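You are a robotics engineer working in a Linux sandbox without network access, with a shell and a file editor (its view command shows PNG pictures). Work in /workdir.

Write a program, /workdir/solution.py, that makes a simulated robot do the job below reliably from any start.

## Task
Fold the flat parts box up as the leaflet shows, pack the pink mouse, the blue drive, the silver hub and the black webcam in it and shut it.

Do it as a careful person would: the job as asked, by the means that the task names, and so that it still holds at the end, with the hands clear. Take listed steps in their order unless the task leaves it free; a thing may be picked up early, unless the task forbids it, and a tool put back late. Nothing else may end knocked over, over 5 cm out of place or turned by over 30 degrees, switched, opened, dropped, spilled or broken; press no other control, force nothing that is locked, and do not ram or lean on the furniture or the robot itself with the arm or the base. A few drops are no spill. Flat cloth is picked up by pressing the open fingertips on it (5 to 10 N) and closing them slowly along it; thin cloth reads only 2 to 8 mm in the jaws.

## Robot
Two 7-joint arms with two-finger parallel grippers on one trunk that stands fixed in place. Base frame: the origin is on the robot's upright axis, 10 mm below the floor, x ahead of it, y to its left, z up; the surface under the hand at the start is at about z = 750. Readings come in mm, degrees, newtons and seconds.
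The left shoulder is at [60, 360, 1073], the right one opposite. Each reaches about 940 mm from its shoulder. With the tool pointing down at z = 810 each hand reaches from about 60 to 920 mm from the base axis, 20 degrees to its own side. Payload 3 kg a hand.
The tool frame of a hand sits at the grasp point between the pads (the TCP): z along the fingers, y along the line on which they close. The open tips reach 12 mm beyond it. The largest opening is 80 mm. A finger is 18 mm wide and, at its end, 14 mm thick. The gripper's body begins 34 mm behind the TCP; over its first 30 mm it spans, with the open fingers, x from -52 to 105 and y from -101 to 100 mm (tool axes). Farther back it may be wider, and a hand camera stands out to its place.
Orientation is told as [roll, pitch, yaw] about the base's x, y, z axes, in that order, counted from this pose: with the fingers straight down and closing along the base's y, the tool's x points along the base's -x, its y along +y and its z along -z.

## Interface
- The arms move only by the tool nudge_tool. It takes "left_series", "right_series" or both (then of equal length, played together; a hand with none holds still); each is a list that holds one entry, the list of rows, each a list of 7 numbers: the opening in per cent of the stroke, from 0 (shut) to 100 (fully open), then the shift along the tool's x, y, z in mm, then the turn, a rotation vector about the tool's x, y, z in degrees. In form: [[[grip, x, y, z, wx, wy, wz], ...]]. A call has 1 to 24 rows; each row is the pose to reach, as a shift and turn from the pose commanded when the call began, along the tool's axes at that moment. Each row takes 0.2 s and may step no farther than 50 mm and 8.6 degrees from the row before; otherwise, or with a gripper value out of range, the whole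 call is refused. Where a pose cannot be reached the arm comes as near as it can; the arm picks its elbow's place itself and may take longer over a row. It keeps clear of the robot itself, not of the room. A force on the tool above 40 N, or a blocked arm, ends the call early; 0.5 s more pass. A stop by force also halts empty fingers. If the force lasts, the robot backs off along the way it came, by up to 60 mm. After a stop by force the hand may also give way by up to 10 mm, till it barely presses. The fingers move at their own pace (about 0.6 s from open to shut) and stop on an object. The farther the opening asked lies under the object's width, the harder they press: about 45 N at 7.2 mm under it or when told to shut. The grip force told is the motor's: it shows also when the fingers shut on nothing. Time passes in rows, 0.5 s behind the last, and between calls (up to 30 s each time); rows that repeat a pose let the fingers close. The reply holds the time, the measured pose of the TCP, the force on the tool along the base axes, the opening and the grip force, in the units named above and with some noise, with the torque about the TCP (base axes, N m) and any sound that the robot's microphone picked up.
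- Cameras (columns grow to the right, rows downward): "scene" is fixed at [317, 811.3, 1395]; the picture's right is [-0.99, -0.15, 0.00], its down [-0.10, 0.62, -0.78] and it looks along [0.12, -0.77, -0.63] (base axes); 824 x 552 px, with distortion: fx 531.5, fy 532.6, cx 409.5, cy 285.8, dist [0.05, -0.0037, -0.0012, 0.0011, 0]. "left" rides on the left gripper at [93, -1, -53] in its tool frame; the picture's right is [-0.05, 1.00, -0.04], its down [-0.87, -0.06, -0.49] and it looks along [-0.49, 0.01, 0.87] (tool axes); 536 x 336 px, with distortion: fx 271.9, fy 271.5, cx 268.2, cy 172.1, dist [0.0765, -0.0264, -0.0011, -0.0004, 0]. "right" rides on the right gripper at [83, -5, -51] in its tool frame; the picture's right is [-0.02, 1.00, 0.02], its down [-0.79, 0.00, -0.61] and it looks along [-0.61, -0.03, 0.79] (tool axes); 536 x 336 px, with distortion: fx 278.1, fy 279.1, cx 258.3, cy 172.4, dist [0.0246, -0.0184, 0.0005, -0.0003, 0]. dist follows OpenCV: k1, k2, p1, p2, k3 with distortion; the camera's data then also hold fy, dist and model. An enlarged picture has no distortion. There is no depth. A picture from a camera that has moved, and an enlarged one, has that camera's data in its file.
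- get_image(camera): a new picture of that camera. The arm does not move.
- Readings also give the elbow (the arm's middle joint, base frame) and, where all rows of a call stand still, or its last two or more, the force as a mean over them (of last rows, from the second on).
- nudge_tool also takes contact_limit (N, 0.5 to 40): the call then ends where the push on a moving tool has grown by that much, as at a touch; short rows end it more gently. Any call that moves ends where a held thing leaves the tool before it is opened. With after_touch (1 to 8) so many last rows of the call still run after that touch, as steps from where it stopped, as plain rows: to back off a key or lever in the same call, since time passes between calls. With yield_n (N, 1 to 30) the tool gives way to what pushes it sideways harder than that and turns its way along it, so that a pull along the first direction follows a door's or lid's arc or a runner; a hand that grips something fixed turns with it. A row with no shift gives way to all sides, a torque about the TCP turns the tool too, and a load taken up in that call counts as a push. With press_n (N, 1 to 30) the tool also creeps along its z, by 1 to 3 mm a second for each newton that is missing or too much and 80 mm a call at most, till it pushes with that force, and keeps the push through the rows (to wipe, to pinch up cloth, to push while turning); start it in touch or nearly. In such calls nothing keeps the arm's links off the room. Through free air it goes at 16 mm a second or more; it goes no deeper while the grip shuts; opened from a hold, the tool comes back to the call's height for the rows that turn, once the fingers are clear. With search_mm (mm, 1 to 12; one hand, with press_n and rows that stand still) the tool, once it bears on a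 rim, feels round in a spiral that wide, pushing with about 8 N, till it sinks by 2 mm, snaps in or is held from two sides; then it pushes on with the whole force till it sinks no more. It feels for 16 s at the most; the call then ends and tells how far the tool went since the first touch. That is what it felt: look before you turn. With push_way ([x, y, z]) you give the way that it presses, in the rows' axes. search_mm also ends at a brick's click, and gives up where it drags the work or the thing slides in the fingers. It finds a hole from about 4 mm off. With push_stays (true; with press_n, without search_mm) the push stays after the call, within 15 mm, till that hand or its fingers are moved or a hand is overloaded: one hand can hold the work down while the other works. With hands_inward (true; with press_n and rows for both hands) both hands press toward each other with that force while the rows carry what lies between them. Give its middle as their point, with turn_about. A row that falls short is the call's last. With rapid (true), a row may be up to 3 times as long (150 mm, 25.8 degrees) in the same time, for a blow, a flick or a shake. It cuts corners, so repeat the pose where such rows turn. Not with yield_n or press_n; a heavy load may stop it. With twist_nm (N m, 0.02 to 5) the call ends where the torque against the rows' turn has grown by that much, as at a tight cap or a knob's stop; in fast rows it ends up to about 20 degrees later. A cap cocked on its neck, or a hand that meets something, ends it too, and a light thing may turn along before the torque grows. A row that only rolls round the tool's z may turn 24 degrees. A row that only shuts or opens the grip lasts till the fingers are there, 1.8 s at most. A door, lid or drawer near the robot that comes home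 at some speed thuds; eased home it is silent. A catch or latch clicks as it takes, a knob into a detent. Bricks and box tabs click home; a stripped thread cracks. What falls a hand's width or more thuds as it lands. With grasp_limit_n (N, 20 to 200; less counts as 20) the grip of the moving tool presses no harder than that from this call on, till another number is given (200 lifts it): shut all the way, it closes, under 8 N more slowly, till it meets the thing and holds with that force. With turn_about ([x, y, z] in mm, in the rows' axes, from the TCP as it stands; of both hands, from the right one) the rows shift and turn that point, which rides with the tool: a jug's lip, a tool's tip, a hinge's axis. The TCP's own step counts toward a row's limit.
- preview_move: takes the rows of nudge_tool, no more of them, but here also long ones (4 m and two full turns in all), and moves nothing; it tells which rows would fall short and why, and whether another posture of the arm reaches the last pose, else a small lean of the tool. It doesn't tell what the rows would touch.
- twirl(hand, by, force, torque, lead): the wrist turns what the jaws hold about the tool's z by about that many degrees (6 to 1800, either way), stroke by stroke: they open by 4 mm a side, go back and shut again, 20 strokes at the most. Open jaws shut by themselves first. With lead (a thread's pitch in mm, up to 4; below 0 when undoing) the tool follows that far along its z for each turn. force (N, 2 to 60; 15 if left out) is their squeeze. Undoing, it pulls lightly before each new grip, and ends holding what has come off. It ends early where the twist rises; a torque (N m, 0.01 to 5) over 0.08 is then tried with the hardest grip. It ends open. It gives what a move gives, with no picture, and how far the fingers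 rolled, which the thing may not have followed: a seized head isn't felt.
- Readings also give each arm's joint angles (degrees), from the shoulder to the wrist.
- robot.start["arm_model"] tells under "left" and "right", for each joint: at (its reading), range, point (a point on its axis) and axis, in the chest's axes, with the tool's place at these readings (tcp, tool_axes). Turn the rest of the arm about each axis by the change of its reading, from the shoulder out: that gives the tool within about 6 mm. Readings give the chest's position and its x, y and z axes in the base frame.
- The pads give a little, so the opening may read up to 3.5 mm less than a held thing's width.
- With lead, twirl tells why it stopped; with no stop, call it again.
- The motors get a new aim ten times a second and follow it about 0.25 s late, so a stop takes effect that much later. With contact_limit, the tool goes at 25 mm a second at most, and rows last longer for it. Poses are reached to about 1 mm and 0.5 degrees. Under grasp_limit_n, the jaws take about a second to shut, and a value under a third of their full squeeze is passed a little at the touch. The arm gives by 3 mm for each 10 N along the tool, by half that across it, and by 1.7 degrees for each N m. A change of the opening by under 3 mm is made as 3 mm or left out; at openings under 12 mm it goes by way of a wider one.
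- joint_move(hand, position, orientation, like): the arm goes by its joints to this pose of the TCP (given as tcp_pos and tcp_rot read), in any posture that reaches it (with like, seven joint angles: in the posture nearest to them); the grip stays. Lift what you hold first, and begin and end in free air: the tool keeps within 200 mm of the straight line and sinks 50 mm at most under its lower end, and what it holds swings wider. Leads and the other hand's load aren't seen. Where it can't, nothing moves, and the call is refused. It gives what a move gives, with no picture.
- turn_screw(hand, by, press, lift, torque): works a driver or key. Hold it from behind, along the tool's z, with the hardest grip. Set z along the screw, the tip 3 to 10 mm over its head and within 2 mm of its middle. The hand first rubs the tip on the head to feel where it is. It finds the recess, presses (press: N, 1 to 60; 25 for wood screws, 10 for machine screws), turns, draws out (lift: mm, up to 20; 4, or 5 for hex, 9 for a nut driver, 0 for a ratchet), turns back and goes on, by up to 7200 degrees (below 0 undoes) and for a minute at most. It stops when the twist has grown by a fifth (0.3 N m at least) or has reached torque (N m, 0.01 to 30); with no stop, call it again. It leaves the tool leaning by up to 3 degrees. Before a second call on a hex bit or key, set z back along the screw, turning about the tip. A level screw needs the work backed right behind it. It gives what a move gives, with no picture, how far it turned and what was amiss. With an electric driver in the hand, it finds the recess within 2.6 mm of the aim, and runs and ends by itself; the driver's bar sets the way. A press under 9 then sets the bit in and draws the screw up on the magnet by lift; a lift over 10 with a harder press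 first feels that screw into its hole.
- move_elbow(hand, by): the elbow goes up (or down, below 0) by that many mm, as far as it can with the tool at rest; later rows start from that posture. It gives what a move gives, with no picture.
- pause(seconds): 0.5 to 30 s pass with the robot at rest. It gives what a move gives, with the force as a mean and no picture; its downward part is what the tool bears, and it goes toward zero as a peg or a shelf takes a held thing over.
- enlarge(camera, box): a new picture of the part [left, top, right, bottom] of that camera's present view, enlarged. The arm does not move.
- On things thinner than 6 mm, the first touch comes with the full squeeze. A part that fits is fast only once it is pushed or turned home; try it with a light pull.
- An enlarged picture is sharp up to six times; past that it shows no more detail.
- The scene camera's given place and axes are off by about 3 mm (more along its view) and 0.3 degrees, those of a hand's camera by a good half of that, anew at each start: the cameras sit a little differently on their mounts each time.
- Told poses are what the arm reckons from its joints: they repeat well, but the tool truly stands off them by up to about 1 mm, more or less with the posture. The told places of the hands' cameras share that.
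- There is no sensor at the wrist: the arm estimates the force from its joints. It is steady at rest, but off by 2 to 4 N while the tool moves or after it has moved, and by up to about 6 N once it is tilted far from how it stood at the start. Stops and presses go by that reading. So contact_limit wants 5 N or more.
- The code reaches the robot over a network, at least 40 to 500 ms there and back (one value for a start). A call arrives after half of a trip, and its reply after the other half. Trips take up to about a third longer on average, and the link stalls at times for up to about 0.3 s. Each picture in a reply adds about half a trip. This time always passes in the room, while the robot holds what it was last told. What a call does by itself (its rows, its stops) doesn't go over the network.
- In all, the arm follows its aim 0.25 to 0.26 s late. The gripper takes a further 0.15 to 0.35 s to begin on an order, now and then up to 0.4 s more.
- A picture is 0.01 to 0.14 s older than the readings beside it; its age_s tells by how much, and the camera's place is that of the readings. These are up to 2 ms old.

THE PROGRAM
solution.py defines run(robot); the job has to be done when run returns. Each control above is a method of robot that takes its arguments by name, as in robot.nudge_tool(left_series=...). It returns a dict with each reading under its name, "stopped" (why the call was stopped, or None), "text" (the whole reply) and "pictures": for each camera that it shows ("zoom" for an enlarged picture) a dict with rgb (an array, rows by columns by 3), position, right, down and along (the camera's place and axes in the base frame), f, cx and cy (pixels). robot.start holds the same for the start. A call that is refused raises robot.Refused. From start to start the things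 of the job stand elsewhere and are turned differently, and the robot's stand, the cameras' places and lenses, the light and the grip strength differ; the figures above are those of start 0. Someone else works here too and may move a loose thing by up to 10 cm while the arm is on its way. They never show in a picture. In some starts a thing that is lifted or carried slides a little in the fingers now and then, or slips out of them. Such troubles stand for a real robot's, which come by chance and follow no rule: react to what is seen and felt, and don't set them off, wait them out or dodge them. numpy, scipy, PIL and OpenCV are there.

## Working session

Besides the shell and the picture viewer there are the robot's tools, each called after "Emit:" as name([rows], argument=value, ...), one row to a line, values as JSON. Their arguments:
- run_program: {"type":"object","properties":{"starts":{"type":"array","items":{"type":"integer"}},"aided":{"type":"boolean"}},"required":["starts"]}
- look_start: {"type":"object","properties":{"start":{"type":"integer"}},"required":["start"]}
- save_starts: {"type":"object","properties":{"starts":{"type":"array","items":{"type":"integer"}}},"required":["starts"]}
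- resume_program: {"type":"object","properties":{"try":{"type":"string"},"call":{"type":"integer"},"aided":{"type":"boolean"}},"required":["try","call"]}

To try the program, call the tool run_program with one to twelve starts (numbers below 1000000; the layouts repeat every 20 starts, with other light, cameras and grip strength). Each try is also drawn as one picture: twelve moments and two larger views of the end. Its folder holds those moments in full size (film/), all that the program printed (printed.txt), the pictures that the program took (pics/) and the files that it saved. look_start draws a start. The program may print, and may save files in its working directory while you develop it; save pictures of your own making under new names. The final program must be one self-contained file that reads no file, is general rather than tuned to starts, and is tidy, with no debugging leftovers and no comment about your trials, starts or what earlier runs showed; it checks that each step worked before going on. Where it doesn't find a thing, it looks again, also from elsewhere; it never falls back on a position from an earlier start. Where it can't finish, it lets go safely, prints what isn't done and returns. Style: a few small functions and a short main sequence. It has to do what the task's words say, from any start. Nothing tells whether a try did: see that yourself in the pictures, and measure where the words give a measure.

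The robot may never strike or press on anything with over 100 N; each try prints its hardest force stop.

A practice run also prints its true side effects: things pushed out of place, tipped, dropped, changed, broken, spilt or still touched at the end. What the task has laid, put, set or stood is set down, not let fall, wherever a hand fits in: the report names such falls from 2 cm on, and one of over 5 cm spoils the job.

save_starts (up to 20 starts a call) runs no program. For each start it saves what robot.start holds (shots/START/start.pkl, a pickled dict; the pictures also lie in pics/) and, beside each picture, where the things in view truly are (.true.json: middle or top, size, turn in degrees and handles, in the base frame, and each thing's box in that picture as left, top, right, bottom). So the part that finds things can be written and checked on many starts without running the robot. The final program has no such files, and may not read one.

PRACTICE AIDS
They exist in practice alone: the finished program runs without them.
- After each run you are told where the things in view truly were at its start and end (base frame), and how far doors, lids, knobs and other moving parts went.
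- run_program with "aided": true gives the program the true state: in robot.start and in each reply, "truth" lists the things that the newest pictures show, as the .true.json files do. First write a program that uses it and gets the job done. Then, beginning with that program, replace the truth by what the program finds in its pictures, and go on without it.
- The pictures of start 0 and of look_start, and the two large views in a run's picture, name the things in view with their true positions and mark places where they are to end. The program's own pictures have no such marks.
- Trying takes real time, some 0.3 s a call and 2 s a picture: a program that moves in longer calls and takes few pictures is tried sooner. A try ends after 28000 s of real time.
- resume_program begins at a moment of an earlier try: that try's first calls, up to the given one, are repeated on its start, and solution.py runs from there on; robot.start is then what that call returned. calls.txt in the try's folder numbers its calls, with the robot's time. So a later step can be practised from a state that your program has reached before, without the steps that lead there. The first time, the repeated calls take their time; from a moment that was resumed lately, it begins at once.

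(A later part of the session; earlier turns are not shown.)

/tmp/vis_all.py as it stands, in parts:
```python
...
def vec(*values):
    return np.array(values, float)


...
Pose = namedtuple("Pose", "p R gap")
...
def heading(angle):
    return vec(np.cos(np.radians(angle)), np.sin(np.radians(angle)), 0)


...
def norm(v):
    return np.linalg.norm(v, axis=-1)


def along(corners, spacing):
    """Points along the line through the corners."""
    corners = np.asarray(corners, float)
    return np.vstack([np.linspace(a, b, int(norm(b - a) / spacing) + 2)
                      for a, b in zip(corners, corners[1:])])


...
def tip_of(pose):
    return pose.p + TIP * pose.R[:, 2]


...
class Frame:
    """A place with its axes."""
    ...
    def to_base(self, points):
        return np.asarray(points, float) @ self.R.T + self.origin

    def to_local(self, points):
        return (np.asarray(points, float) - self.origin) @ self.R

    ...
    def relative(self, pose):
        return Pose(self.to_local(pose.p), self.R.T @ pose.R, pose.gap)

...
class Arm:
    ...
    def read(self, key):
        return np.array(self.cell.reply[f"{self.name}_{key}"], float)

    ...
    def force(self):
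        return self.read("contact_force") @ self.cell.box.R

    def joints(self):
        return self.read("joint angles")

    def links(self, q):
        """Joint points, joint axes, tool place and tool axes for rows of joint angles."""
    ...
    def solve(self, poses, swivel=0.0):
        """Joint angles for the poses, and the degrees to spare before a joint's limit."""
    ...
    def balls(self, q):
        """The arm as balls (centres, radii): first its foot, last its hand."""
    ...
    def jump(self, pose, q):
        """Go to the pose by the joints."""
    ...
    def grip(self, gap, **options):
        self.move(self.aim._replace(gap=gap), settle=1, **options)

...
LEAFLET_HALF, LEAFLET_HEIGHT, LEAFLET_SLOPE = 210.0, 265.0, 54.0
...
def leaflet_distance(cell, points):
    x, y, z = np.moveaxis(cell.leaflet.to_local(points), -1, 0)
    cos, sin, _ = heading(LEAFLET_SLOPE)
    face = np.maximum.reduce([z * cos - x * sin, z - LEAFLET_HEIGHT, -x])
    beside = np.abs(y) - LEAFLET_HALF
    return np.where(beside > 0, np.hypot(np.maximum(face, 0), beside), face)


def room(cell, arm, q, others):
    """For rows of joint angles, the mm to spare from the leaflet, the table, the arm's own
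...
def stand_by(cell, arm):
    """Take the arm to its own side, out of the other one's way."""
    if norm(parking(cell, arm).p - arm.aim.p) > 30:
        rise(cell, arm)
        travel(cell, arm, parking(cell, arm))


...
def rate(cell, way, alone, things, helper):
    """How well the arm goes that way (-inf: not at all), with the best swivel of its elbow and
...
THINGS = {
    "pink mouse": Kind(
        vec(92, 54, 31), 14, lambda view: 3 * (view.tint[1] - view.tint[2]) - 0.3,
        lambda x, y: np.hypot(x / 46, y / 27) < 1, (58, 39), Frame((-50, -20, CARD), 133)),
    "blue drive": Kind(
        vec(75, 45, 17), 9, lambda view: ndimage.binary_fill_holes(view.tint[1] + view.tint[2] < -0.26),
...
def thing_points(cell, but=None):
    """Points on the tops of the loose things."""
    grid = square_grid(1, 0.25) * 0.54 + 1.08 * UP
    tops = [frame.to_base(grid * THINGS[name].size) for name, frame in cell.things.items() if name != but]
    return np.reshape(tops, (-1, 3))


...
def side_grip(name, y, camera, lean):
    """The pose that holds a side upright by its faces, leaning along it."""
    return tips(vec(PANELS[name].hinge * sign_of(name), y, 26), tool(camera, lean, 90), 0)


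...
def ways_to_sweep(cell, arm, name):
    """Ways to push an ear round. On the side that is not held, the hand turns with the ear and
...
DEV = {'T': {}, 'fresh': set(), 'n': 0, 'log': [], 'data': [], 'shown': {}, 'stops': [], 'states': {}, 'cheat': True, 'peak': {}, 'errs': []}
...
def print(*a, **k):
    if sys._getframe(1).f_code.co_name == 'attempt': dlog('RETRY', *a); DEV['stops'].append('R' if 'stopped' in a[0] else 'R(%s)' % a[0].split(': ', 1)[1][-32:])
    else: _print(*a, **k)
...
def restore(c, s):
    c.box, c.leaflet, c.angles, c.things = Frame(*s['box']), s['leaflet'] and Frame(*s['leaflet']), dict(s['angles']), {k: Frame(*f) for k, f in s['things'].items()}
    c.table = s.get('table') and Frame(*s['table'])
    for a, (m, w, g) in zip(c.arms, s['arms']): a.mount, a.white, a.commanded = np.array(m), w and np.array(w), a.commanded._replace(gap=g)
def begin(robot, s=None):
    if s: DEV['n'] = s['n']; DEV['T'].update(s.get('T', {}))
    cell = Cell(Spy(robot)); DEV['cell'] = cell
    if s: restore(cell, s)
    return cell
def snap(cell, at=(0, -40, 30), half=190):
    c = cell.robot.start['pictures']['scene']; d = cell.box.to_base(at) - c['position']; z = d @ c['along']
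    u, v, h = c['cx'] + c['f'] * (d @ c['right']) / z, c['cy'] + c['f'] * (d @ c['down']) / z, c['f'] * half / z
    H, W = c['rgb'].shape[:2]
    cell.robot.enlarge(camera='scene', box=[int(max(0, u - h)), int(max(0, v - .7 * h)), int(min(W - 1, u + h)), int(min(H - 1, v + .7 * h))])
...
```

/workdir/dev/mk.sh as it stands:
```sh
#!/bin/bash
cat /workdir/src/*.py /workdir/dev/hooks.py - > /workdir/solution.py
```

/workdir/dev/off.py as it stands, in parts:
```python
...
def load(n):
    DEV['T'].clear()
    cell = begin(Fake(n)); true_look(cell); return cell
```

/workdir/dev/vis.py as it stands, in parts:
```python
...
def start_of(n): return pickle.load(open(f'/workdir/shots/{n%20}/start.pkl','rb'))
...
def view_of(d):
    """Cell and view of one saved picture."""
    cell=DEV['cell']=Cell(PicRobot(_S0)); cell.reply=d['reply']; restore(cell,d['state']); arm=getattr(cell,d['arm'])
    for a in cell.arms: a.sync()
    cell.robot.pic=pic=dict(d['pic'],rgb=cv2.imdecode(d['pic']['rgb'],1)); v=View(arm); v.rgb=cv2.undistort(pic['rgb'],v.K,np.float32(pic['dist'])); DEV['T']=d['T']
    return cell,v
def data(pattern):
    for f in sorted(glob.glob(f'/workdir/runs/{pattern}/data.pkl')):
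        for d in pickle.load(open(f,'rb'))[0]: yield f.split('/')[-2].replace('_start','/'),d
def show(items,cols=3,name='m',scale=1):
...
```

```bash
cd /workdir && dev/lg 103 35 350 400 way
```

```text
#350 LOOK True {'fw': 30} box+2,+1,+0.7
===== roll_front_w
#351 reach l 101,49,231 ln0 F-1,-2,-2 g80.1:0N box+2,+1,+0.7
#353 views_ove l 101,48,110 ln0 F-1,-2,1 g0.0:14N box+2,+1,+0.7
#354 LOOK True {'fw': 33} 
#355 descend l 102,48,111 ln30 F-2,-1,-0 g35.0:0N 
#356 descend l 102,48,110 ln30 F-2,-1,0 g35.0:0N 
#357 descend l 102,48,51 ln30 F-3,-1,2 g35.0:0N 
#358 descend l 101,48,27 ln30 F-3,-1,0 g35.0:0N 
#359 take_hold l 101,49,26 ln30 F-3,-0,0 g2.9:20N 
#360 reach r -20,-192,110 ln15 F3,1,-2 g31.9:0N 
#361 descend r -20,-192,110 ln15 F3,1,-2 g15.8:0N 
#362 descend r -20,-192,110 ln15 F3,1,-2 g15.8:0N 
#363 descend r -20,-192,61 ln15 F2,-0,-0 g15.8:0N 
#364 descend r -20,-192,36 ln15 F1,-0,-2 g15.8:0N 
#365 roll_fron r -20,-180,37 ln15 F1,-5,1 g15.0:0N box-0,+2,-0.7
#366 roll_fron r -21,-167,50 ln22 F0,-2,-5 g29.7:0N fw=47 iw=2 wt=2
#367 roll_fron r -20,-153,60 ln25 F2,-0,-5 g43.6:0N box-1,+1,-0.7 TILT1 fw=58 wt=4
#368 roll_fron r -20,-135,67 ln25 F2,-2,-3 g43.3:0N box-1,+1,-0.7 TILT1 fw=72 iw=4 lfe=87 rfe=89
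#369 roll_fron r -20,-112,70 ln25 F0,-4,-2 g43.3:0N box-1,+1,-0.7 fw=88 lfe=89
#370 roll_fron r -21,-94,65 ln25 F0,-4,-0 g42.9:0N box-1,+4,-1.7 fw=91 iw=12 lfe=92 rfe=92 wt=16
#371 roll_fron r -20,-81,54 ln25 F1,-4,2 g43.6:0N box-1,+3,-1.7 rfe=94 wt=42
#372 roll_fron r -20,-72,45 ln25 F3,-8,5 g39.6:0N box-1,+3,-0.7 lfe=98 rfe=99 wt=67
#373 roll_fron r -19,-67,39 ln16 F2,-2,6 g36.5:0N box-1,+3,-0.7 ls=90 wt=86
#374 roll_fron r -19,-66,32 ln1 F4,2,5 g33.9:0N box-1,+2,-1.7 iw=24 lfe=94 ls=91 rfe=94 wt=98
#375 roll_fron r -20,-66,20 ln0 F2,0,6 g31.9:2N iw=40
#376 let_go l 101,48,26 ln30 F-2,0,-1 g31.9:0N lfe=92 rfe=92
#377 rise l 101,48,110 ln30 F-2,-1,-2 g31.9:0N 
#378 stand_by l -110,313,280 ln0 F-1,-4,-1 g31.9:0N lfe=90 rfe=90
#379 roll_fron r -19,-69,12 ln10 F3,2,8 g29.3:3N box-0,+2,+0.3 iw=57
#380 roll_fron r -19,-70,12 ln9 F3,2,8 g26.6:19N box-1,+2,+0.3 iw=66 wt=92
#381 roll_fron r -19,-70,12 ln6 F2,-1,5 g23.8:17N box-1,+3,+0.3 iw=74 ls=90 wt=86
#382 roll_fron r -19,-70,11 ln2 F1,0,5 g19.6:17N box-1,+3,+0.3 iw=85 wt=80
#383 roll_fron r -20,-72,11 ln2 F2,-2,4 g16.1:17N box-1,+2,+0.3 fw=89 iw=91 wt=77
#384 roll_fron r -20,-74,11 ln6 F2,2,3 g14.5:14N box-2,+1,+0.3 TILT1 iw=96 wt=74
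#385 roll_fron r -20,-75,11 ln10 F1,1,4 g14.3:13N box-2,+1,+0.3 TILT3
#386 roll_fron r -20,-75,11 ln14 F-0,-2,5 g14.3:13N box-2,+1,+0.3 TILT6
#387 roll_fron r -20,-77,11 ln1 F1,2,3 g14.5:14N box-2,-1,+0.3 iw=99
#388 roll_fron r -20,-77,10 ln8 F2,-1,3 g11.0:20N box-2,+2,+0.3 fw=90 iw=109 wt=71
#389 roll_fron r -21,-77,10 ln0 F0,1,3 g9.2:15N box-2,+1,+0.3
#390 let_go r -20,-78,8 ln0 F1,0,-2 g32.3:0N box-2,+1,+0.3
#391 rise r -20,-78,110 ln0 F4,-1,-2 g32.3:0N box-2,+1,+0.3
===== press_front_
#392 reach r 0,-77,230 ln0 F3,1,-2 g32.3:0N box-2,+1,+0.3
#394 views_ove r -0,-77,110 ln0 F2,0,-2 g80.1:0N box-2,+1,+0.3
#395 LOOK True {} 
#396 descend r -0,-77,109 ln0 F3,1,-2 g80.1:0N 
#397 descend r -0,-77,109 ln0 F3,1,-2 g80.1:0N 
#398 descend r 0,-77,75 ln0 F3,1,-1 g80.1:0N 
#399 descend r 0,-77,50 ln0 F2,1,-2 g80.1:0N 
#400 press_fro r 0,-76,50 ln0 F1,-1,4 g80.1:0N 
```

```bash
cd /workdir && cat runs/105_start22/printed.txt; for s in 32 20 38 35; do grep -h -A1 "press_fro" runs/103_start$s/log.txt | grep "^#" | grep press_fro; done; grep -rh "sound" runs/103_*/log.txt | sort | uniq -c | head; ls runs/103_start35
```

```text
front wall -58 10
14 F [0.1 0.6 1.8] [101.9 -64.5  32.5] [10, -2] box+0,-4,+0.0 TILT12
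24 F [-0.9  1.2  3.6] [101.6 -69.2  31.6] [12, -2] box+0,-11,+0.0 TILT13
36 F [-1.8  2.7  6. ] [101.8 -76.   30.4] [10, -2] box+0,-21,+0.0 TILT10
48 F [1.1 3.4 7.9] [102.3 -82.5  30.6] [9, -2] box+0,-30,+0.0 TILT9
60 F [0.1 2.6 8.4] [102.6 -89.8  30.3] [6, -2] box+1,-40,+0.0 TILT6
Traceback (most recent call last):
  File "solution.py", line 1644, in run
    if P and a > 14: arm.press(-UP, P, pose)
                     ~~~~~~~~~^^^^^^^^^^^^^^
  File "solution.py", line 356, in press
    self.move(*poses, press_n=force, push_way=(way @ self.aim.R).tolist(), **options)
    ~~~~~~~~~^^^^^^^^^^^^^^^^^^^^^^^^^^^^^^^^^^^^^^^^^^^^^^^^^^^^^^^^^^^^^^^^^^^^^^^^
  File "solution.py", line 339, in move
    self.check()
    ~~~~~~~~~~^^
  File "solution.py", line 345, in check
    raise Trouble(f"the {self.name} arm {reply['stopped'] or 'does not reach'}")
<run_path>.Trouble: the left arm does not reach
#404 press_fro r -0,-77,49 ln0 F1,-0,4 g79.9:0N iw=99 wt=80
#405 press_fro r 0,-75,48 ln0 F-6,-2,25 g79.9:0N iw=91 wt=88
#445 press_fro r 0,-77,49 ln0 F-0,0,3 g79.6:0N iw=99
#446 press_fro r 0,-75,48 ln0 F-4,-7,26 g79.6:0N iw=89 wt=90
#404 press_fro r -0,-77,49 ln0 F2,2,3 g80.0:0N iw=98 wt=81
#405 press_fro r 0,-75,48 ln0 F-5,-3,25 g80.0:0N box+1,+2,-0.2 iw=90 wt=89
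#400 press_fro r 0,-76,50 ln0 F1,-1,4 g80.1:0N 
#401 press_fro r 0,-76,49 ln0 F-6,-7,26 g80.1:0N wt=69
calls.txt
data.pkl
film
film.png
log.txt
pics
printed.txt
solution.py
```

```bash
cd /workdir && for r in 103_start32 103_start20 103_start38 101_start26 101_start37; do echo $r; awk '/===== roll_front/{f=1} /===== press_front/{f=0} f' runs/$r/log.txt | grep "roll_fron r" | tail -11 | cut -d' ' -f4- ; done
```

```text
103_start32
-19,-69,13 ln10 F0,-2,8 g28.7:7N box-1,+3,-0.5 iw=57
-19,-72,11 ln9 F1,1,8 g11.2:37N box-0,+8,-0.5 iw=110 wt=70
-20,-76,11 ln5 F1,2,4 g9.9:35N box-1,+4,-0.5
-20,-77,11 ln2 F-1,1,5 g9.2:33N box-2,+2,-0.5
-20,-78,11 ln2 F-0,1,5 g9.2:33N box-2,+1,-0.5 TILT2
-20,-78,11 ln6 F-1,1,5 g9.2:32N box-2,+1,+0.5 TILT6
-20,-78,11 ln10 F-2,0,5 g9.2:32N box-2,+1,+0.5 TILT10
-20,-78,11 ln14 F2,1,5 g9.2:32N box-2,+1,+0.5 TILT14
-20,-77,11 ln0 F1,0,4 g9.2:32N box-2,+2,+0.5
-19,-76,10 ln7 F-1,-1,5 g10.6:36N box-2,+3,+0.5 iw=102 wt=78
-20,-77,10 ln0 F1,1,4 g9.2:33N box-2,+2,+0.5 wt=77
103_start20
-19,-69,12 ln10 F3,-0,11 g29.2:4N box+0,+3,+0.6 iw=57
-20,-72,12 ln9 F2,-2,9 g20.0:21N box+0,+4,-0.4 iw=93 lfe=92 rfe=92 wt=74
-20,-72,10 ln5 F3,1,4 g10.0:27N box-1,+8,-0.4 iw=109 lfe=90 rfe=90 wt=71
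-20,-78,10 ln2 F1,2,4 g9.2:25N box-1,+1,+0.6
-20,-78,10 ln2 F0,1,3 g9.2:25N box-1,+1,+0.6 TILT2
-20,-78,10 ln6 F0,0,3 g9.2:24N box-1,+1,+0.6 TILT6
-20,-79,10 ln10 F1,1,4 g9.2:25N box-1,+1,+0.6 TILT10
-20,-79,10 ln14 F2,-2,5 g9.2:25N TILT14
-20,-78,10 ln0 F0,-0,3 g9.2:25N iw=107 wt=74
-20,-77,10 ln7 F2,0,1 g10.4:28N box-0,+2,-0.4 iw=101 wt=80
-20,-78,9 ln0 F1,-0,3 g9.6:26N box-1,+1,-0.4
103_start38
-18,-70,13 ln10 F0,-3,12 g28.5:7N box+0,+3,+0.1 iw=57
-18,-72,13 ln9 F-2,-3,10 g10.9:38N box+0,+9,+0.1 iw=110 wt=71
-19,-76,12 ln5 F1,1,6 g9.8:37N box-1,+4,+0.1
-19,-77,12 ln2 F1,1,6 g9.4:36N box-1,+3,+0.1
-19,-77,12 ln2 F3,2,6 g9.4:35N box-1,+3,+0.1 TILT2 lfe=90 rfe=90
-19,-78,12 ln6 F1,2,6 g9.4:35N box-1,+2,+0.1 TILT6
-19,-78,12 ln10 F-2,1,6 g9.4:35N box-1,+2,+0.1 TILT10
-19,-78,12 ln14 F-0,-0,7 g9.4:35N box-1,+1,+0.1 TILT14
-19,-77,12 ln0 F-0,-1,6 g9.4:35N box-1,+2,+0.1
-19,-76,11 ln7 F1,-2,6 g10.1:40N box-1,+4,+0.1 iw=101 wt=79
-19,-77,11 ln0 F2,2,5 g9.4:35N box-1,+3,+0.1 iw=103 wt=77
101_start26
-19,-69,12 ln10 F-1,0,8 g29.2:3N box-0,+2,-0.1 iw=57
-19,-71,12 ln9 F-3,-0,9 g25.4:20N box-1,+1,-0.1 iw=73 wt=87
-19,-70,11 ln6 F-3,-1,5 g10.4:12N box-1,+9,-0.1 iw=108 wt=73
-20,-78,10 ln2 F-1,1,3 g9.2:21N 
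-20,-78,10 ln2 F-0,1,4 g9.2:20N TILT2
-20,-79,10 ln6 F-0,-0,4 g9.2:20N TILT5
-20,-79,11 ln10 F-2,-1,6 g9.4:20N TILT10 iw=106 wt=74
-20,-79,11 ln14 F-3,-1,6 g9.4:20N TILT13
-19,-77,10 ln0 F-1,2,4 g9.4:21N 
-19,-77,10 ln7 F-2,0,5 g10.6:24N box-1,+1,-0.1 iw=101 wt=80
-19,-78,9 ln0 F-1,2,2 g9.4:21N 
101_start37
-19,-69,13 ln10 F-2,-1,8 g28.9:6N box-1,+3,-0.4 iw=57
-19,-71,12 ln9 F-1,-3,7 g11.6:20N box-1,+8,-0.4 iw=108 wt=72
-19,-75,11 ln5 F-0,1,4 g9.9:36N box-1,+4,+0.6
-20,-77,11 ln2 F-0,0,4 g9.2:33N box-2,+2,+0.6
-20,-78,11 ln2 F-2,-1,7 g9.2:33N box-2,+1,-0.4 TILT2 lfe=90 rfe=90
-20,-78,11 ln6 F-1,-1,7 g9.2:33N box-2,+1,+0.6 TILT6
-20,-78,11 ln10 F-2,-0,6 g9.2:33N box-2,+1,-0.4 TILT10
-20,-78,11 ln14 F-0,0,5 g9.2:33N box-2,-0,+0.6 TILT14
-20,-77,11 ln0 F1,-1,3 g9.2:33N box-2,+2,-0.4
-20,-76,11 ln7 F-1,-2,4 g10.5:37N box-1,+3,-0.4 iw=101 wt=80
-20,-76,10 ln0 F-2,-0,3 g9.5:34N box-2,+3,+0.6
```

```bash
cd /workdir && grep -h -B1 "left the tool" runs/10[0-3]_*/log.txt runs/09[2-9]_*/log.txt | grep "^#" | awk '{print $2}' | sort | uniq -c; echo; grep -h -B1 '!!' runs/10[0-3]_*/log.txt | grep -v "^--" | paste - - | grep -v "left the tool" | awk '{print $2}' | sort | uniq -c; for s in 20 32 38 35; do echo == $s; awk '/===== crease_panel [lr]w/{f=1} /===== crease_panel f/{f=0} f' runs/103_start$s/log.txt | grep -E "bend_over|LOOK|=====" | awk '/bend_over/{l=$0;next} {if(l)print l; l=""; print}' | cut -c1-90; done
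```

```text
      2 bend_over
      1 let_go
      2 pack
      1 tip_tray

      1 descend
      1 feel_tabl
      1 reach
      1 rise
      7 roll_edge
      6 set_down
      3 swing_lid
      2 take_hold
      1 tip_tray
      2 tuck_flap
== 20
===== crease_panel rw
#502 LOOK True {'rw': -1} box-0,-2,+0.4
#524 LOOK True {'rw': 13} box-0,-2,+0.0
#545 LOOK True {'rw': 36} 
#569 bend_over l 71,216,11 ln27 F9,1,17 g10.4:15N box-4,-0,+0.7 TILT10
#580 LOOK True {'rw': 85} 
===== crease_panel lw
#584 LOOK True {'lw': -2} box+2,-2,-0.0
#605 LOOK True {'lw': 10} box+2,-2,+0.3
#624 LOOK True {'lw': 31} box+1,-2,+0.1
#649 bend_over l -67,216,10 ln26 F-9,-1,18 g8.4:20N box+2,+0,+0.1 TILT11
#660 LOOK True {'lw': 90} box+1,-2,+0.1
== 32
===== crease_panel rw
#461 LOOK True {'rw': 2} box-2,-1,-0.6
#483 LOOK True {'rw': 19} 
#506 LOOK True {'rw': 40} box-2,-0,-0.2
#530 bend_over l 71,215,11 ln27 F8,1,17 g8.6:22N box-1,+1,-0.2 TILT10
#542 LOOK True {'rw': 90} box-2,-1,-0.1
===== crease_panel lw
#546 LOOK True {'lw': 0} 
#567 LOOK True {'lw': 13} box+2,-1,+0.0
#589 LOOK True {'lw': 36} box+2,-2,+0.1
#613 bend_over l -68,215,11 ln27 F-10,-1,16 g9.2:21N box+5,-0,+0.1 TILT11
#624 LOOK True {'lw': 88} box+1,-2,+0.0
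== 38
===== crease_panel rw
#461 LOOK True {'rw': 0} box-1,-1,+0.2
#482 LOOK True {'rw': 16} 
#504 LOOK True {'rw': 40} 
#528 bend_over l 70,217,10 ln27 F9,-0,15 g8.6:17N box+0,+2,+0.4 TILT10
#539 LOOK True {'rw': 90} 
===== crease_panel lw
#543 LOOK True {'lw': -1} box+1,-1,+0.5
#564 LOOK True {'lw': 13} box+1,-2,-0.2
#586 LOOK True {'lw': 38} box+0,-2,-0.4
#609 bend_over l -67,216,10 ln26 F-6,0,17 g7.8:23N TILT11
#620 LOOK True {'lw': 93} box+0,-2,-0.3
== 35
===== crease_panel rw
#457 LOOK True {'rw': 1} 
#479 LOOK True {'rw': 16} 
#502 LOOK True {'rw': 43} 
#525 bend_over l 71,216,10 ln27 F9,0,16 g7.9:15N box+3,+2,+0.1 TILT9
#536 LOOK True {'rw': 92} box-0,+2,-0.0
===== crease_panel lw
#540 LOOK True {'lw': -2} box+2,-1,+0.0
#562 LOOK True {'lw': 16} box+1,-1,+0.2
#584 LOOK True {'lw': 38} box+1,-1,+0.0
#609 bend_over l -66,217,10 ln26 F-7,-0,16 g9.5:12N box+4,+3,+0.0 TILT10
#620 LOOK True {'lw': 90} box+1,-1,+0.1
```

```bash
cd /workdir && dev/lg 103 20 286 304; grep -n "^ *29[5-9]\b" runs/103_start20/calls.txt | cut -c1-400; cat runs/103_start20/printed.txt | cut -c1-220; cat dev/vis.py dev/fake.py dev/dry.py
```

```text
#286 views_ove l -70,-78,110 ln0 F0,-0,0 g80.0:0N box+1,-1,+0.8
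#287 LOOK True {'lfe': 94} box+1,+1,+0.5
===== fold_ear rfe
#288 reach l 102,49,230 ln0 F-1,-1,-3 g80.0:0N box+1,+1,+0.5
   way 0 of 4
#290 views_ove l 101,49,110 ln0 F-2,-1,-2 g0.0:22N box+1,+1,+0.5
#291 LOOK True {'rfe': -37} 
#292 descend l 101,49,110 ln30 F1,-1,-3 g35.2:0N 
#293 descend l 101,48,110 ln30 F1,-1,-3 g35.2:0N 
#294 descend l 102,48,51 ln30 F-0,1,-3 g35.2:0N 
#295 descend l 102,48,26 ln30 F-1,1,-1 g35.2:0N 
#296 take_hold l 102,48,26 ln30 F-1,1,-0 g2.8:28N box+1,-1,+0.5
#297 reach r 217,-289,187 ln8 F0,-1,0 g32.0:0N 
   !! stopped (right hand): 50 N 
RETRY fold_ear: the right arm stopped (right hand): the force on the tool passed its limit at 50 N (the readings are from after the stop); t
#298 let_go l 101,48,26 ln30 F1,-0,0 g32.0:0N 
#299 rise l 101,48,109 ln30 F0,-2,-3 g32.0:0N 
#300 stand_by r 62,-703,280 ln0 F2,1,0 g32.0:0N 
#301 reach l 101,48,230 ln0 F1,-1,0 g32.0:0N 
   way 0 of 4
#303 views_ove l 102,48,110 ln0 F1,1,0 g0.0:22N 
#304 LOOK True {'rfe': -37} 
295:295 475.4 s nudge_tool
296:296 477.0 s nudge_tool
297:297 479.6 s joint_move
298:298 481.0 s nudge_tool
299:299 482.6 s nudge_tool
@0 survey  #10 feel_tabl 40 N  R 
@38 draw_off_lea  
@38 crease_panel rs rs=74 e1:0,1:7,1:10,1:14,0:30,1:74 #76 roll_edge 49 N  R 
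@160 place_box t e1 
@172 lift_left_si ls=46 e2,1 
@200 flatten_side ls lbe=-35 lfe=-33 ls=92 e2,2 
@231 flatten_side rs rbe=-38 rfe=-38 rs=94 e2,1 
@261 fold_ear lfe lfe=90 ls=81 rs=90 e1,2 
@287 fold_ear rfe rfe=87 e2,2,2 #297 reach 50 N  R 
@325 fold_ear lbe lbe=87 ls=90 e1,2 
@351 fold_ear rbe rbe=89 rs=86 e3,1 
@378 raise_front_ fw=25 rs=90 e7,2 
@395 roll_front_w fw=90 iw=99 rfe=90 wt=80 e2 
@436 press_front_ iw=89 wt=90 e1 
@447 place_box l e1 
@461 raise_back_w bw=27 e2,2 
@478 lay_lid_down bw=2 e1 
@497 crease_panel rw bw=10 rw=82 e2:1,2:15,2:34,1:82 
@580 crease_panel lw lw=93 e3:0,3:14,3:32,2:93 #619 roll_edge 56 N  R 
@660 crease_panel f f=59 e1:1,1:17,1:35,2:59 
@734 raise_back_w bw=20 e1,1 
@751 pack pm epm(-1,0,-89),0,pm(1,0,-86) 
@769 pack bd ebd(1,1,-1),0,pm(1,0,-86),bd(1,-2,2) 
@786 pack sh esh(-1,0,2),0,pm(1,0,-86),bd(1,-2,2),sh(0,-0,0) 
@803 pack bw ebw(-3,3,1),0,pm(-1,1,-86),bd(1,-2,2),sh(0,-0,0),bw(-3,4,-1) 
@820 shut bw=91 f=50 lbe=90 l=20 rw=75 e1,0,1!f+22,1 #838 swing_lid 46 N  R #859 swing_lid 47 N  R #885 swing_lid 52 N  R FAIL the left arm stopped in row 5 (left hand): the force on the tool passe
@887 end
import pickle, glob, time, sys, json
src=''.join(open(f).read() for f in sorted(glob.glob('/workdir/src/*.py')))+open('/workdir/dev/hooks.py').read()
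open('/tmp/vis_all.py','w').write(src); exec(compile(src,'/tmp/vis_all.py','exec'))
View.__init__=_view_init
class PicRobot:
    def __init__(s,start): s.start=start
    def get_image(s,camera): return {'pictures':{camera:s.pic}}
def start_of(n): return pickle.load(open(f'/workdir/shots/{n%20}/start.pkl','rb'))
_S0=start_of(0)
def view_of(d):
    """Cell and view of one saved picture."""
    cell=DEV['cell']=Cell(PicRobot(_S0)); cell.reply=d['reply']; restore(cell,d['state']); arm=getattr(cell,d['arm'])
    for a in cell.arms: a.sync()
    cell.robot.pic=pic=dict(d['pic'],rgb=cv2.imdecode(d['pic']['rgb'],1)); v=View(arm); v.rgb=cv2.undistort(pic['rgb'],v.K,np.float32(pic['dist'])); DEV['T']=d['T']
    return cell,v
def data(pattern):
    for f in sorted(glob.glob(f'/workdir/runs/{pattern}/data.pkl')):
        for d in pickle.load(open(f,'rb'))[0]: yield f.split('/')[-2].replace('_start','/'),d
def show(items,cols=3,name='m',scale=1):
    ims=[]
    for v,pts,*txt in items:
        im=np.clip(v.rgb[...,::-1]*1.4,0,255).astype(np.uint8).copy(); im[v.seen==0]//=2
        for u in v.project(pts):
            if np.abs(u).max()<2000: cv2.circle(im,tuple(np.int32(np.round(u))),1,(0,0,255),-1)
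        if txt: cv2.putText(im,txt[0],(4,22),0,.7,(255,0,0),2)
        ims.append(cv2.resize(im,None,fx=scale,fy=scale,interpolation=cv2.INTER_AREA))
    while len(ims)%cols: ims.append(ims[0]*0)
    cv2.imwrite(f'/workdir/pics/{name}.png',np.vstack([np.hstack(ims[i:i+cols]) for i in range(0,len(ims),cols)]))
exec(open('/workdir/dev/vis.py').read())
LAY=pickle.load(open('/workdir/dev/layouts.pkl','rb'))
class Fake:
    class Refused(Exception): pass
    def __init__(s,n,rows=True):
        s.start=start_of(n); s.r={k:v for k,v in s.start.items() if k not in('pictures','truth')}; s.cell=c=Cell(s); restore(c,LAY[n]); s.rows=rows; s.worst=(99,'')
        DEV['cell']=c; c.reply=s.r
        for a in c.arms: p=parking(c,a); s.put(a,c.box.place(p),a.solve([p])[0][0]); a.sync()
    def put(s,a,pose,q,text=''):
        n=a.name; s.r.update({n+'_tcp_pos':pose.p,n+'_tcp_rot':Rotation.from_matrix(pose.R@TOOL_DOWN).as_euler('xyz',degrees=True),n+'_finger_gap':max(pose.gap,8),n+'_joint angles':q,n+'_grip_force':10,n+'_contact_force':(0,0,10),'stopped':None,'text':text}); return s.r
    def joint_move(s,hand,position,orientation,like):
        a=getattr(s.cell,hand); return s.put(a,Pose(vec(*position),Rotation.from_euler('xyz',orientation,degrees=True).as_matrix()@TOOL_DOWN,a.commanded.gap),vec(*like))
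    def nudge_tool(s,left_series=None,right_series=None,**kw):
        a=s.cell.left if left_series else s.cell.right; rows=vec(*(left_series or right_series)[0]); p0,R0,_=s.cell.box.place(a.measured()); q=a.joints()[None]; low,high=a.model['range'].T; Q=[]; bad=''
        for r in rows[::-1][::2][::-1]:
            p,R=p0+R0@r[1:4],R0@turn(r[4:],1)
            for _ in range(6):
                pts,ax,at,now=a.links(q); e=np.hstack([(p-at)/300,np.cross(now,R[None],axis=1).sum(2)/2])[0]
                if norm(e)<.004: break
                J=np.dstack([np.cross(ax,at-pts)/300,ax])[:,0].T*((q[0]>low)&(q[0]<high)|(_==0)); q=np.clip(q+np.degrees(J.T@np.linalg.solve(J@J.T+1e-3*np.eye(6),e)),low,high)
            if norm(e)>.02: bad='out of reach'
            Q.append(q[0])
        m=room(s.cell,a,vec(*Q),s.cell.other(a).joints()).min()
        if m<s.worst[0]:
            f=sys._getframe(1)
            while f.f_code.co_name in ('move','press','grip','back_off','anchored'): f=f.f_back
            s.worst=(m,f.f_code.co_name)
        return s.put(a,Pose(p,R,r[0]*.8),q[0],bad)
def look(cell,views,*loose): return True
def View(arm): return None
def track(*a): return True
def check_grip(*a): pass
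def attempt(cell,step,*a,tries=1): return step(cell,*a)
def dry(F,todo,verbose=False):
    c=F.cell; out=[]
    for step,*a in todo:
        F.worst=(99,''); DEV['log']=[]; name=short(step.__name__.replace('_',' '))+''.join(':'+short(x) for x in a[:1])
        try: step(c,*a)
        except Trouble as e:
            tb=[f.name for f in traceback.extract_tb(e.__traceback__)]; out.append(f"{name}/{[t for t in tb if t not in('reach','approach','travel','check','move','stand_by')][-1][:7]}!{str(e).split()[-1]}")
            if verbose: print(out[-1],*[l for l in DEV['log'] if 'why' in l][:verbose],sep='\n',flush=True)
            for arm in c.arms: p=parking(c,arm); F.put(arm,c.box.place(p),arm.solve([p])[0][0]); arm.sync()
            c.angles.update(AFTER.get(name,{}))
        else:
            if F.worst[0]<-8: out.append(f"{name}/{F.worst[1][:7]}{F.worst[0]:.0f}")
    return out
AFTER={'cp:rs':{'right side':70},'lls':{'left side':52},'fs:rs':{'right side':90,'right front ear':-35,'right back ear':-35},'fs:ls':{'left side':90,'left front ear':-35,'left back ear':-35},**{'fe:'+short(n):{n:90} for n in PANELS if 'ear' in n},'rfw':{'front wall':90,'wall top':90,'inner wall':90,'right side':90},'rbw':{'back wall':29},'lld':{'back wall':0},'cp:rw':{'right wing':90},'cp:lw':{'left wing':90},'cp:f':{'flap':60}}
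exec(open('/workdir/dev/fake.py').read())
V=int(sys.argv[2]) if len(sys.argv)>2 else 0
def one(n):
    F=Fake(n); c=F.cell; out=[]
    for st in ALL[1:]:
        out+=dry(F,[st],V)
        if st[0] in (raise_front_wall, raise_back_wall): out.append('w'+''.join([l.split()[1] for l in DEV['log'] if ' way' in l][:1]))
        if st[0] is place_box: out.append('(%.0f %.0f %.0f)'%(*c.box.origin[:2],c.box.yaw))
    return n,out
import multiprocessing as mp
for n,o in mp.get_context('fork').Pool(1 if V else 2).imap(one,eval(sys.argv[1])): print(n,*o,flush=True)
```

```bash
cd /workdir && export OMP_NUM_THREADS=1 && cat > /tmp/a.py <<'E'
exec(open('/workdir/dev/vis.py').read())
for n,d in data('103_start20'):
    if d['n']==291: break
cell,v=view_of(d); L,R=cell.arms
print(cell.box.origin,cell.box.yaw,cell.leaflet.origin,cell.leaflet.yaw, cell.angles)
g=side_grip('right side',48,90,30); cell.reply['left_joint angles']=L.solve([g])[0][0]
ways=ways_to_sweep(cell,R,'right front ear')
things = cell.box.to_local(thing_points(cell))
sc,sw,bg=zip(*[rate(cell,w,False,things,()) for w in ways]); b=int(np.argmax(sc-np.linspace(0,8,len(ways)))); print(b,np.array(sc),sw[b],tip_of(bg[b]))
s,e=R.joints(),R.solve([bg[b]],sw[b])[0][0]; print(s,e)
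for t in np.linspace(0,1,11):
    q=(s*(1-t)+e*t)[None]; _,_,p,RR=R.links(q); c,r=R.balls(q); ld=leaflet_distance(cell,c[0])-r
    print(t.round(1),cell.box.to_local(p[0]+12*RR[0][:,2]),room(cell,R,q,L.joints()),ld.min().round(),ld.argmin(), cell.leaflet.to_local(c[0][ld.argmin()]))
E
python3 /tmp/a.py; dev/lg 103 20 304 318
```

```text
[455.7 184.8 749.9] -6.507120316190092 [659.7  77.8 749.9] -19.79152141775644 {'floor': 0.0, 'front wall': 0.0, 'wall top': 0.0, 'inner wall': 0.0, 'back wall': 0.0, 'lid': 0.0, 'flap': 0.0, 'right side': 93.71912885964632, 'right back ear': -37.14257223204079, 'right front ear': -37.752452097028964, 'right wing': 0.0, 'left side': 82.04945112067176, 'left back ear': -34.30684367449095, 'left front ear': 94.04039259867551, 'left wing': 0.0}
3 [ 1.7 -inf -inf 15.3 -inf -inf 11.3 -inf -inf -8.  -inf -inf -inf -inf -inf] 0.0 [141.1 -81.  110. ]
[-22.7 -21.4  -0.1 145.7  -0.2  55.8 -22.7] [ 31.   34.9   8.8 102.9   9.1  33.  -52.9]
0.0 [  64.8 -702.3  280. ] [244.1] 395.0 36 [ -29.7 -564.4  349.9]
0.1 [ 106.8 -662.5  275.2] [270.6] 349.0 36 [  -9.7 -521.4  345.1]
0.2 [ 144.4 -614.6  267.3] [292.1] 300.0 38 [  58.7 -498.2  342.3]
0.3 [ 175.9 -559.5  256.6] [233.8] 240.0 38 [  70.4 -438.1  332.1]
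0.4 [ 200.  -498.1  242.9] [175.6] 182.0 38 [  73.7 -374.8  319. ]
0.5 [ 215.4 -431.6  226.6] [117.2] 123.0 37 [ 112.6 -332.4  302.9]
0.6 [ 221.3 -361.6  207.7] [66.7] 73.0 37 [ 100.3 -260.3  284.5]
0.7 [ 216.9 -289.8  186.3] [19.] 25.0 32 [ 123.8 -225.1  255. ]
0.8 [ 202.  -217.9  162.8] [25.8] 32.0 32 [  95.3 -149.9  231.2]
0.9 [ 176.6 -147.7  137.3] [42.5] 48.0 32 [ 56.  -78.7 205.4]
1.0 [141.1 -81.  110. ] [66.2] 72.0 32 [  6.6 -13.6 177.9]
#304 LOOK True {'rfe': -37} 
#305 descend l 101,48,110 ln30 F-0,1,-2 g35.2:0N 
#306 descend l 101,48,110 ln30 F0,1,-2 g35.2:0N 
#307 descend l 102,48,50 ln30 F-0,1,0 g35.2:0N 
#308 descend l 102,48,26 ln30 F0,1,-2 g35.2:0N 
#309 take_hold l 102,48,26 ln30 F0,0,-2 g2.8:27N 
#310 reach r 142,-82,111 ln14 F0,-0,-1 g32.0:0N 
   way 3 of 15
#311 descend r 141,-81,109 ln14 F0,-0,-1 g0.0:22N 
#312 descend r 141,-81,110 ln14 F0,-0,-1 g0.0:22N 
#313 descend r 141,-81,49 ln14 F1,-1,1 g0.0:22N 
#314 descend r 141,-81,24 ln14 F1,-0,0 g0.0:22N 
#315 fold_ear r 66,-61,24 ln14 F1,-1,-0 g0.0:22N rfe=141
#316 fold_ear r 70,-102,24 ln14 F1,-0,-0 g0.0:22N rfe=87
#317 let_go r 70,-102,24 ln14 F1,-1,-0 g32.0:0N 
#318 rise r 70,-103,110 ln14 F1,-1,-1 g32.0:0N 
```

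```bash
cd /workdir && export OMP_NUM_THREADS=1 && cat > /tmp/a.py <<'E'
exec(open('/workdir/dev/vis.py').read())
D=[d for n,d in data('103_start20')]
print([ (k,v) for k,v in D[-1]['T'].items() if 'leaf' in k])
for d in D:
    if d['n'] in (291,304): print(d['n'], d['reply']['right_joint angles'], d['reply']['right_tcp_pos'])
items=[]
cos,sin,_=heading(LEAFLET_SLOPE)
for d in D[:12]:
    cell,v=view_of(d); restore(cell,D[-1]['state'])
    out=along([(0,-210,0),(0,210,0),(265*cos/sin,210,265),(265*cos/sin,-210,265),(0,-210,0)],6)
    items.append((v,cell.leaflet.to_base(out),str(d['n'])))
show(items[:2],2)
E
python3 /tmp/a.py
```

```text
[('box leaflet', {'name': 'box leaflet', 'centre': [777.0, 116.0, 882.0], 'size': [420.0, 193.0, 265.0], 'yaw': -106.0, 'tilt': 0, 'foot_top_z': [750.0, 1015.0]})]
291 [-22.7, -21.4, -0.1, 145.7, -0.2, 55.8, -22.7] [440.3, -520.2, 1041.8]
304 [-22.8, -21.4, -0.1, 145.8, 0.0, 55.7, -23.0] [440.5, -520.4, 1041.8]
```

View /workdir/start0/pics/000_scene.png

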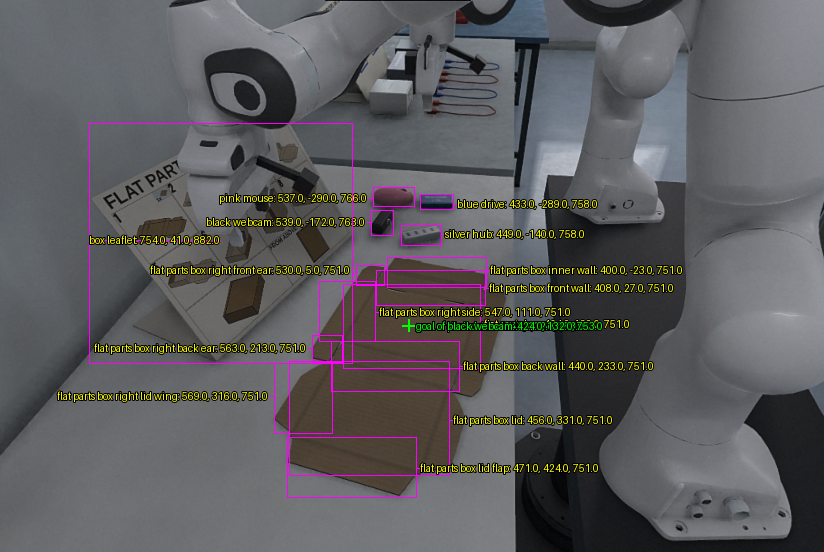

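```bash
cd /workdir && export OMP_NUM_THREADS=1 && cat > /tmp/a.py <<'E'
exec(open('/workdir/dev/vis.py').read())
last={}
for n,d in data('10[13]_*'):
    for k in ['box leaflet',*THINGS]:
        t=d['T'].get(k)
        if not t: continue
        c=vec(*t['centre']); o=last.get((n,k))
        if o is not None and norm(c-o[0])>8 and 'pack' not in d['tag'][1] and 'shut' not in d['tag'][1]: print(n,k,o[0],'at',o[1],'->',c,t['yaw'],d['n'],d['tag'][1])
        if o is None or k in d['fresh'] or norm(c-o[0])>8: last[n,k]=c,d['n']
E
python3 /tmp/a.py
```

```text
101/20 box leaflet [754.  41. 882.] at 250 -> [774. 114. 882.] -106.0 301 fold_ear rfe
101/26 silver hub [470. -36. 755.] at 343 -> [469. -45. 755.] -121.0 354 raise_front_
103/20 box leaflet [754.  41. 882.] at 289 -> [777. 116. 882.] -106.0 302 fold_ear rfe
```

View /workdir/pics/m.png

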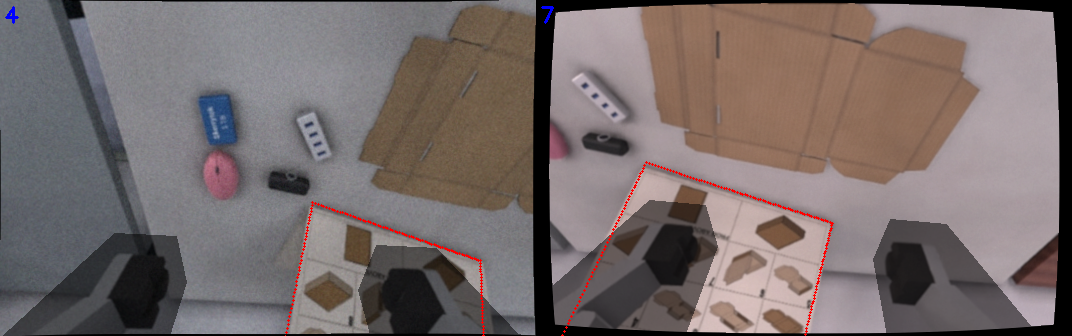

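```bash
cd /workdir && export OMP_NUM_THREADS=1 && cat > /tmp/a.py <<'E'
exec(open('/workdir/dev/vis.py').read())
cos,sin,_=heading(LEAFLET_SLOPE); ims=[]
for n in (3,7,11,17):
    p=start_of(n)['pictures']['scene']; T=json.load(open(glob.glob(f'/workdir/shots/{n}/pics/*scene*.true.json')[0]))
    T=T if isinstance(T,list) else [v for v in T.values() if isinstance(v,list)][0]
    t=[t for t in T if 'leaf' in t['name']][0]; F=Frame(t['centre'],t['yaw']+90)
    pts=F.to_base(along([(-96,-210,-132),(-96,210,-132),(96,210,132),(96,-210,132),(-96,-210,-132)],8))
    c=(pts-p['position'])@vec(p['right'],p['down'],p['along']).T
    u=cv2.projectPoints(c,np.zeros(3),np.zeros(3),vec((p['f'],0,p['cx']),(0,p['fy'],p['cy']),(0,0,1)),vec(*p['dist']))[0][:,0]
    im=np.clip(p['rgb'][...,::-1]*1.3,0,255).astype(np.uint8).copy()
    for q in u: cv2.circle(im,tuple(np.int32(q)),1,(0,0,255),-1)
    x,y=np.int32(u.mean(0)); im=cv2.copyMakeBorder(im,200,200,200,200,0); ims.append(im[y+40:y+360,x+20:x+380])
cv2.imwrite('pics/m2.png',np.vstack([np.hstack(ims[:2]),np.hstack(ims[2:])]))
E
python3 /tmp/a.py
```

```text
Traceback (most recent call last):
  File "/tmp/a.py", line 6, in <module>
    t=[t for t in T if 'leaf' in t['name']][0]; F=Frame(t['centre'],t['yaw']+90)
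      ~~~~~~~~~~~~~~~~~~~~~~~~~~~~~~~~~~~~~^^^
IndexError: list index out of range
```

View /workdir/pics/m2.png

```text
The path /workdir/pics/m2.png does not exist. Please provide a valid path.
```

```bash
cd /workdir && dev/mk.sh <<F
S = $(dev/st 103 20 287)
def run(robot):
    S['T']={}; cell = begin(robot, S); DEV['step']='x'; L,R = cell.arms
    for a in cell.arms: a.commanded=a.commanded._replace(gap=80); stand_by(cell,a)
    R.grip(32)
    s,e=vec(-22.7,-21.4,-0.1,145.7,-0.2,55.8,-22.7),vec(31,34.9,8.8,102.9,9.1,33,-52.9); c0=None
    for t in np.arange(0.56,0.83,0.02):
        q=(s*(1-t)+e*t); _,_,p,RR=R.links(q[None])
        try: R.jump(cell.box.relative(Pose(p[0],Rotation.from_matrix(RR[0]).as_matrix(),32)),q)
        except Trouble as x: print(x)
        c=vec(*DEV['T']['box leaflet']['centre']); b,r=R.balls(R.joints()); c0=c if c0 is None else c0
        print('%.2f'%t,c,'box leaflet' in DEV['fresh'],R.force(),R.read('ft_torque'),'%.0f'%(leaflet_distance(cell,b[0])-r).min(), np.abs(R.joints()-q).max().round(1))
        if norm(c-c0)>3 or abs(t-.7)<.001: snap(cell,tip_of(R.aim)+vec(40,0,40),260)
        if norm(c-c0)>3: break
F
```

```text
(no output)
```

Emit:
run_program(starts=[20], aided=true)

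```text
start 20: the program ran to its end; ended at 20 s after 18 calls; force stops 0; side effects: none; picture: runs/106_start20/film.png
truly, at the start (base frame, mm): flat parts box middle [424.0, 130.0, 751.0], turned -9.0 degrees; pink mouse middle [537.0, -290.0, 766.0], turned 94.0 degrees; flat parts box inside top [424.0, 132.0, 753.0], turned -9.0 degrees; blue drive middle [433.0, -289.0, 758.0], turned -172.0 degrees; silver hub middle [449.0, -140.0, 758.0], turned -151.0 degrees; black webcam middle [539.0, -172.0, 763.0], turned -101.0 degrees; box leaflet middle [754.0, 41.0, 882.0], turned -108.0 degrees; flat parts box right back ear middle [563.0, 213.0, 751.0], turned to 0.0 degrees (shut 90.0, open 0.0); flat parts box right side middle [547.0, 111.0, 751.0], turned to 0.0 degrees (shut 90.0, open 0.0); flat parts box right lid wing middle [569.0, 316.0, 751.0], turned to 0.0 degrees (shut 90.0, open 0.0); flat parts box right front ear middle [530.0, 5.0, 751.0], turned to -0.0 degrees (shut 90.0, open 0.0); flat parts box back wall middle [440.0, 233.0, 751.0], turned to -0.0 degrees (shut 90.0, open 0.0); flat parts box lid middle [456.0, 331.0, 751.0], turned to 0.0 degrees (shut 90.0, open 0.0); flat parts box front wall middle [408.0, 27.0, 751.0], turned to -0.0 degrees (shut 90.0, open 0.0); flat parts box wall top middle [404.0, 2.0, 751.0], turned to -0.0 degrees (shut 90.0, open 0.0); flat parts box inner wall middle [400.0, -23.0, 751.0], turned to 0.0 degrees (shut 90.0, open 0.0)
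truly, at the end (base frame, mm): flat parts box middle [424.0, 130.0, 751.0], turned -9.0 degrees; pink mouse middle [537.0, -290.0, 766.0], turned 94.0 degrees; flat parts box inside top [424.0, 132.0, 753.0], turned -9.0 degrees; blue drive middle [433.0, -289.0, 758.0], turned -172.0 degrees; silver hub middle [449.0, -140.0, 758.0], turned -151.0 degrees; black webcam middle [539.0, -172.0, 763.0], turned -101.0 degrees; box leaflet middle [755.0, 41.0, 882.0], turned -108.0 degrees; flat parts box right front ear middle [530.0, 5.0, 751.0], turned to -0.0 degrees (shut 90.0, open 0.0); flat parts box right side middle [547.0, 111.0, 751.0], turned to 0.0 degrees (shut 90.0, open 0.0); flat parts box wall top middle [404.0, 2.0, 751.0], turned to -0.0 degrees (shut 90.0, open 0.0); flat parts box inner wall middle [400.0, -23.0, 751.0], turned to 0.0 degrees (shut 90.0, open 0.0); flat parts box front wall middle [408.0, 27.0, 751.0], turned to -0.0 degrees (shut 90.0, open 0.0); flat parts box lid flap middle [471.0, 424.0, 751.0], turned to 0.0 degrees (shut 90.0, open 0.0); flat parts box right back ear middle [563.0, 213.0, 751.0], turned to 0.0 degrees (shut 90.0, open 0.0); flat parts box lid middle [456.0, 331.0, 751.0], turned to 0.0 degrees (shut 90.0, open 0.0); flat parts box left lid wing middle [344.0, 352.0, 751.0], turned to 0.0 degrees (shut 90.0, open 0.0)
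truly, parts that move: flat parts box right back ear turns from 90 (shut) to 0 (open) degrees: 0 at the start, 0 to 0 on the way, 0 at the end; flat parts box right side turns from 90 (shut) to 0 (open) degrees: 0 at the start, 0 to 0 on the way, 0 at the end; flat parts box right lid wing turns from 90 (shut) to 0 (open) degrees: 0 at the start, 0 to 0 on the way, 0 at the end; flat parts box right front ear turns from 90 (shut) to 0 (open) degrees: -0 at the start, -0 to -0 on the way, -0 at the end; flat parts box back wall turns from 90 (shut) to 0 (open) degrees: -0 at the start, -0 to -0 on the way, -0 at the end; flat parts box lid turns from 90 (shut) to 0 (open) degrees: 0 at the start, 0 to 0 on the way, 0 at the end; flat parts box front wall turns from 90 (shut) to 0 (open) degrees: -0 at the start, -0 to -0 on the way, -0 at the end; flat parts box wall top turns from 90 (shut) to 0 (open) degrees: -0 at the start, -0 to -0 on the way, -0 at the end
0.56 [754.  41. 882.] True [ 0.5 -0.2 -1.1] [-0.   0.1  0.1] 89 0.7
0.58 [754.  41. 882.] True [-0.1  0.1 -1.1] [-0.   0.1  0. ] 81 1.1
0.60 [754.  41. 882.] True [ 0.9 -1.2 -1.4] [ 0.   0.1 -0.2] 72 1.8
0.62 [754.  41. 882.] True [ 0.  -1.9  0.1] [ 0.1  0.1 -0. ] 64 2.2
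0.64 [754.  41. 882.] True [ 0.5 -0.1 -1.5] [-0.1  0.1 -0. ] 51 2.7
0.66 [754.  41. 882.] True [ 1.1 -1.8 -0.8] [ 0.2  0.1 -0. ] 39 3.2
0.68 [754.  41. 882.] True [ 1.5 -1.3 -0.6] [ 0.1  0.2 -0.1] 30 0.8
0.70 [755.  41. 882.] True [ 1.4 -1.5  0.9] [0.2 0.1 0.1] 24 1.4
0.72 [755.  41. 882.] True [ 0.1 -2.1 -1.2] [ 0.2 -0.1  0. ] 23 1.9
0.74 [755.  41. 882.] True [ 1.5 -1.6 -1.6] [0.2 0.2 0.2] 25 2.4
0.76 [755.  41. 882.] True [ 1.1 -1.2 -0.7] [0.1 0.2 0. ] 27 2.8
0.78 [755.  41. 882.] True [ 1.1 -1.8 -0.9] [0.2 0.2 0. ] 28 0.7
0.80 [755.  41. 882.] True [ 1.9 -1.1 -0.1] [ 0.1  0.2 -0.1] 31 1.2
0.82 [755.  41. 882.] True [ 0.7 -0.6 -0.5] [0.1 0.1 0. ] 34 0.4
```

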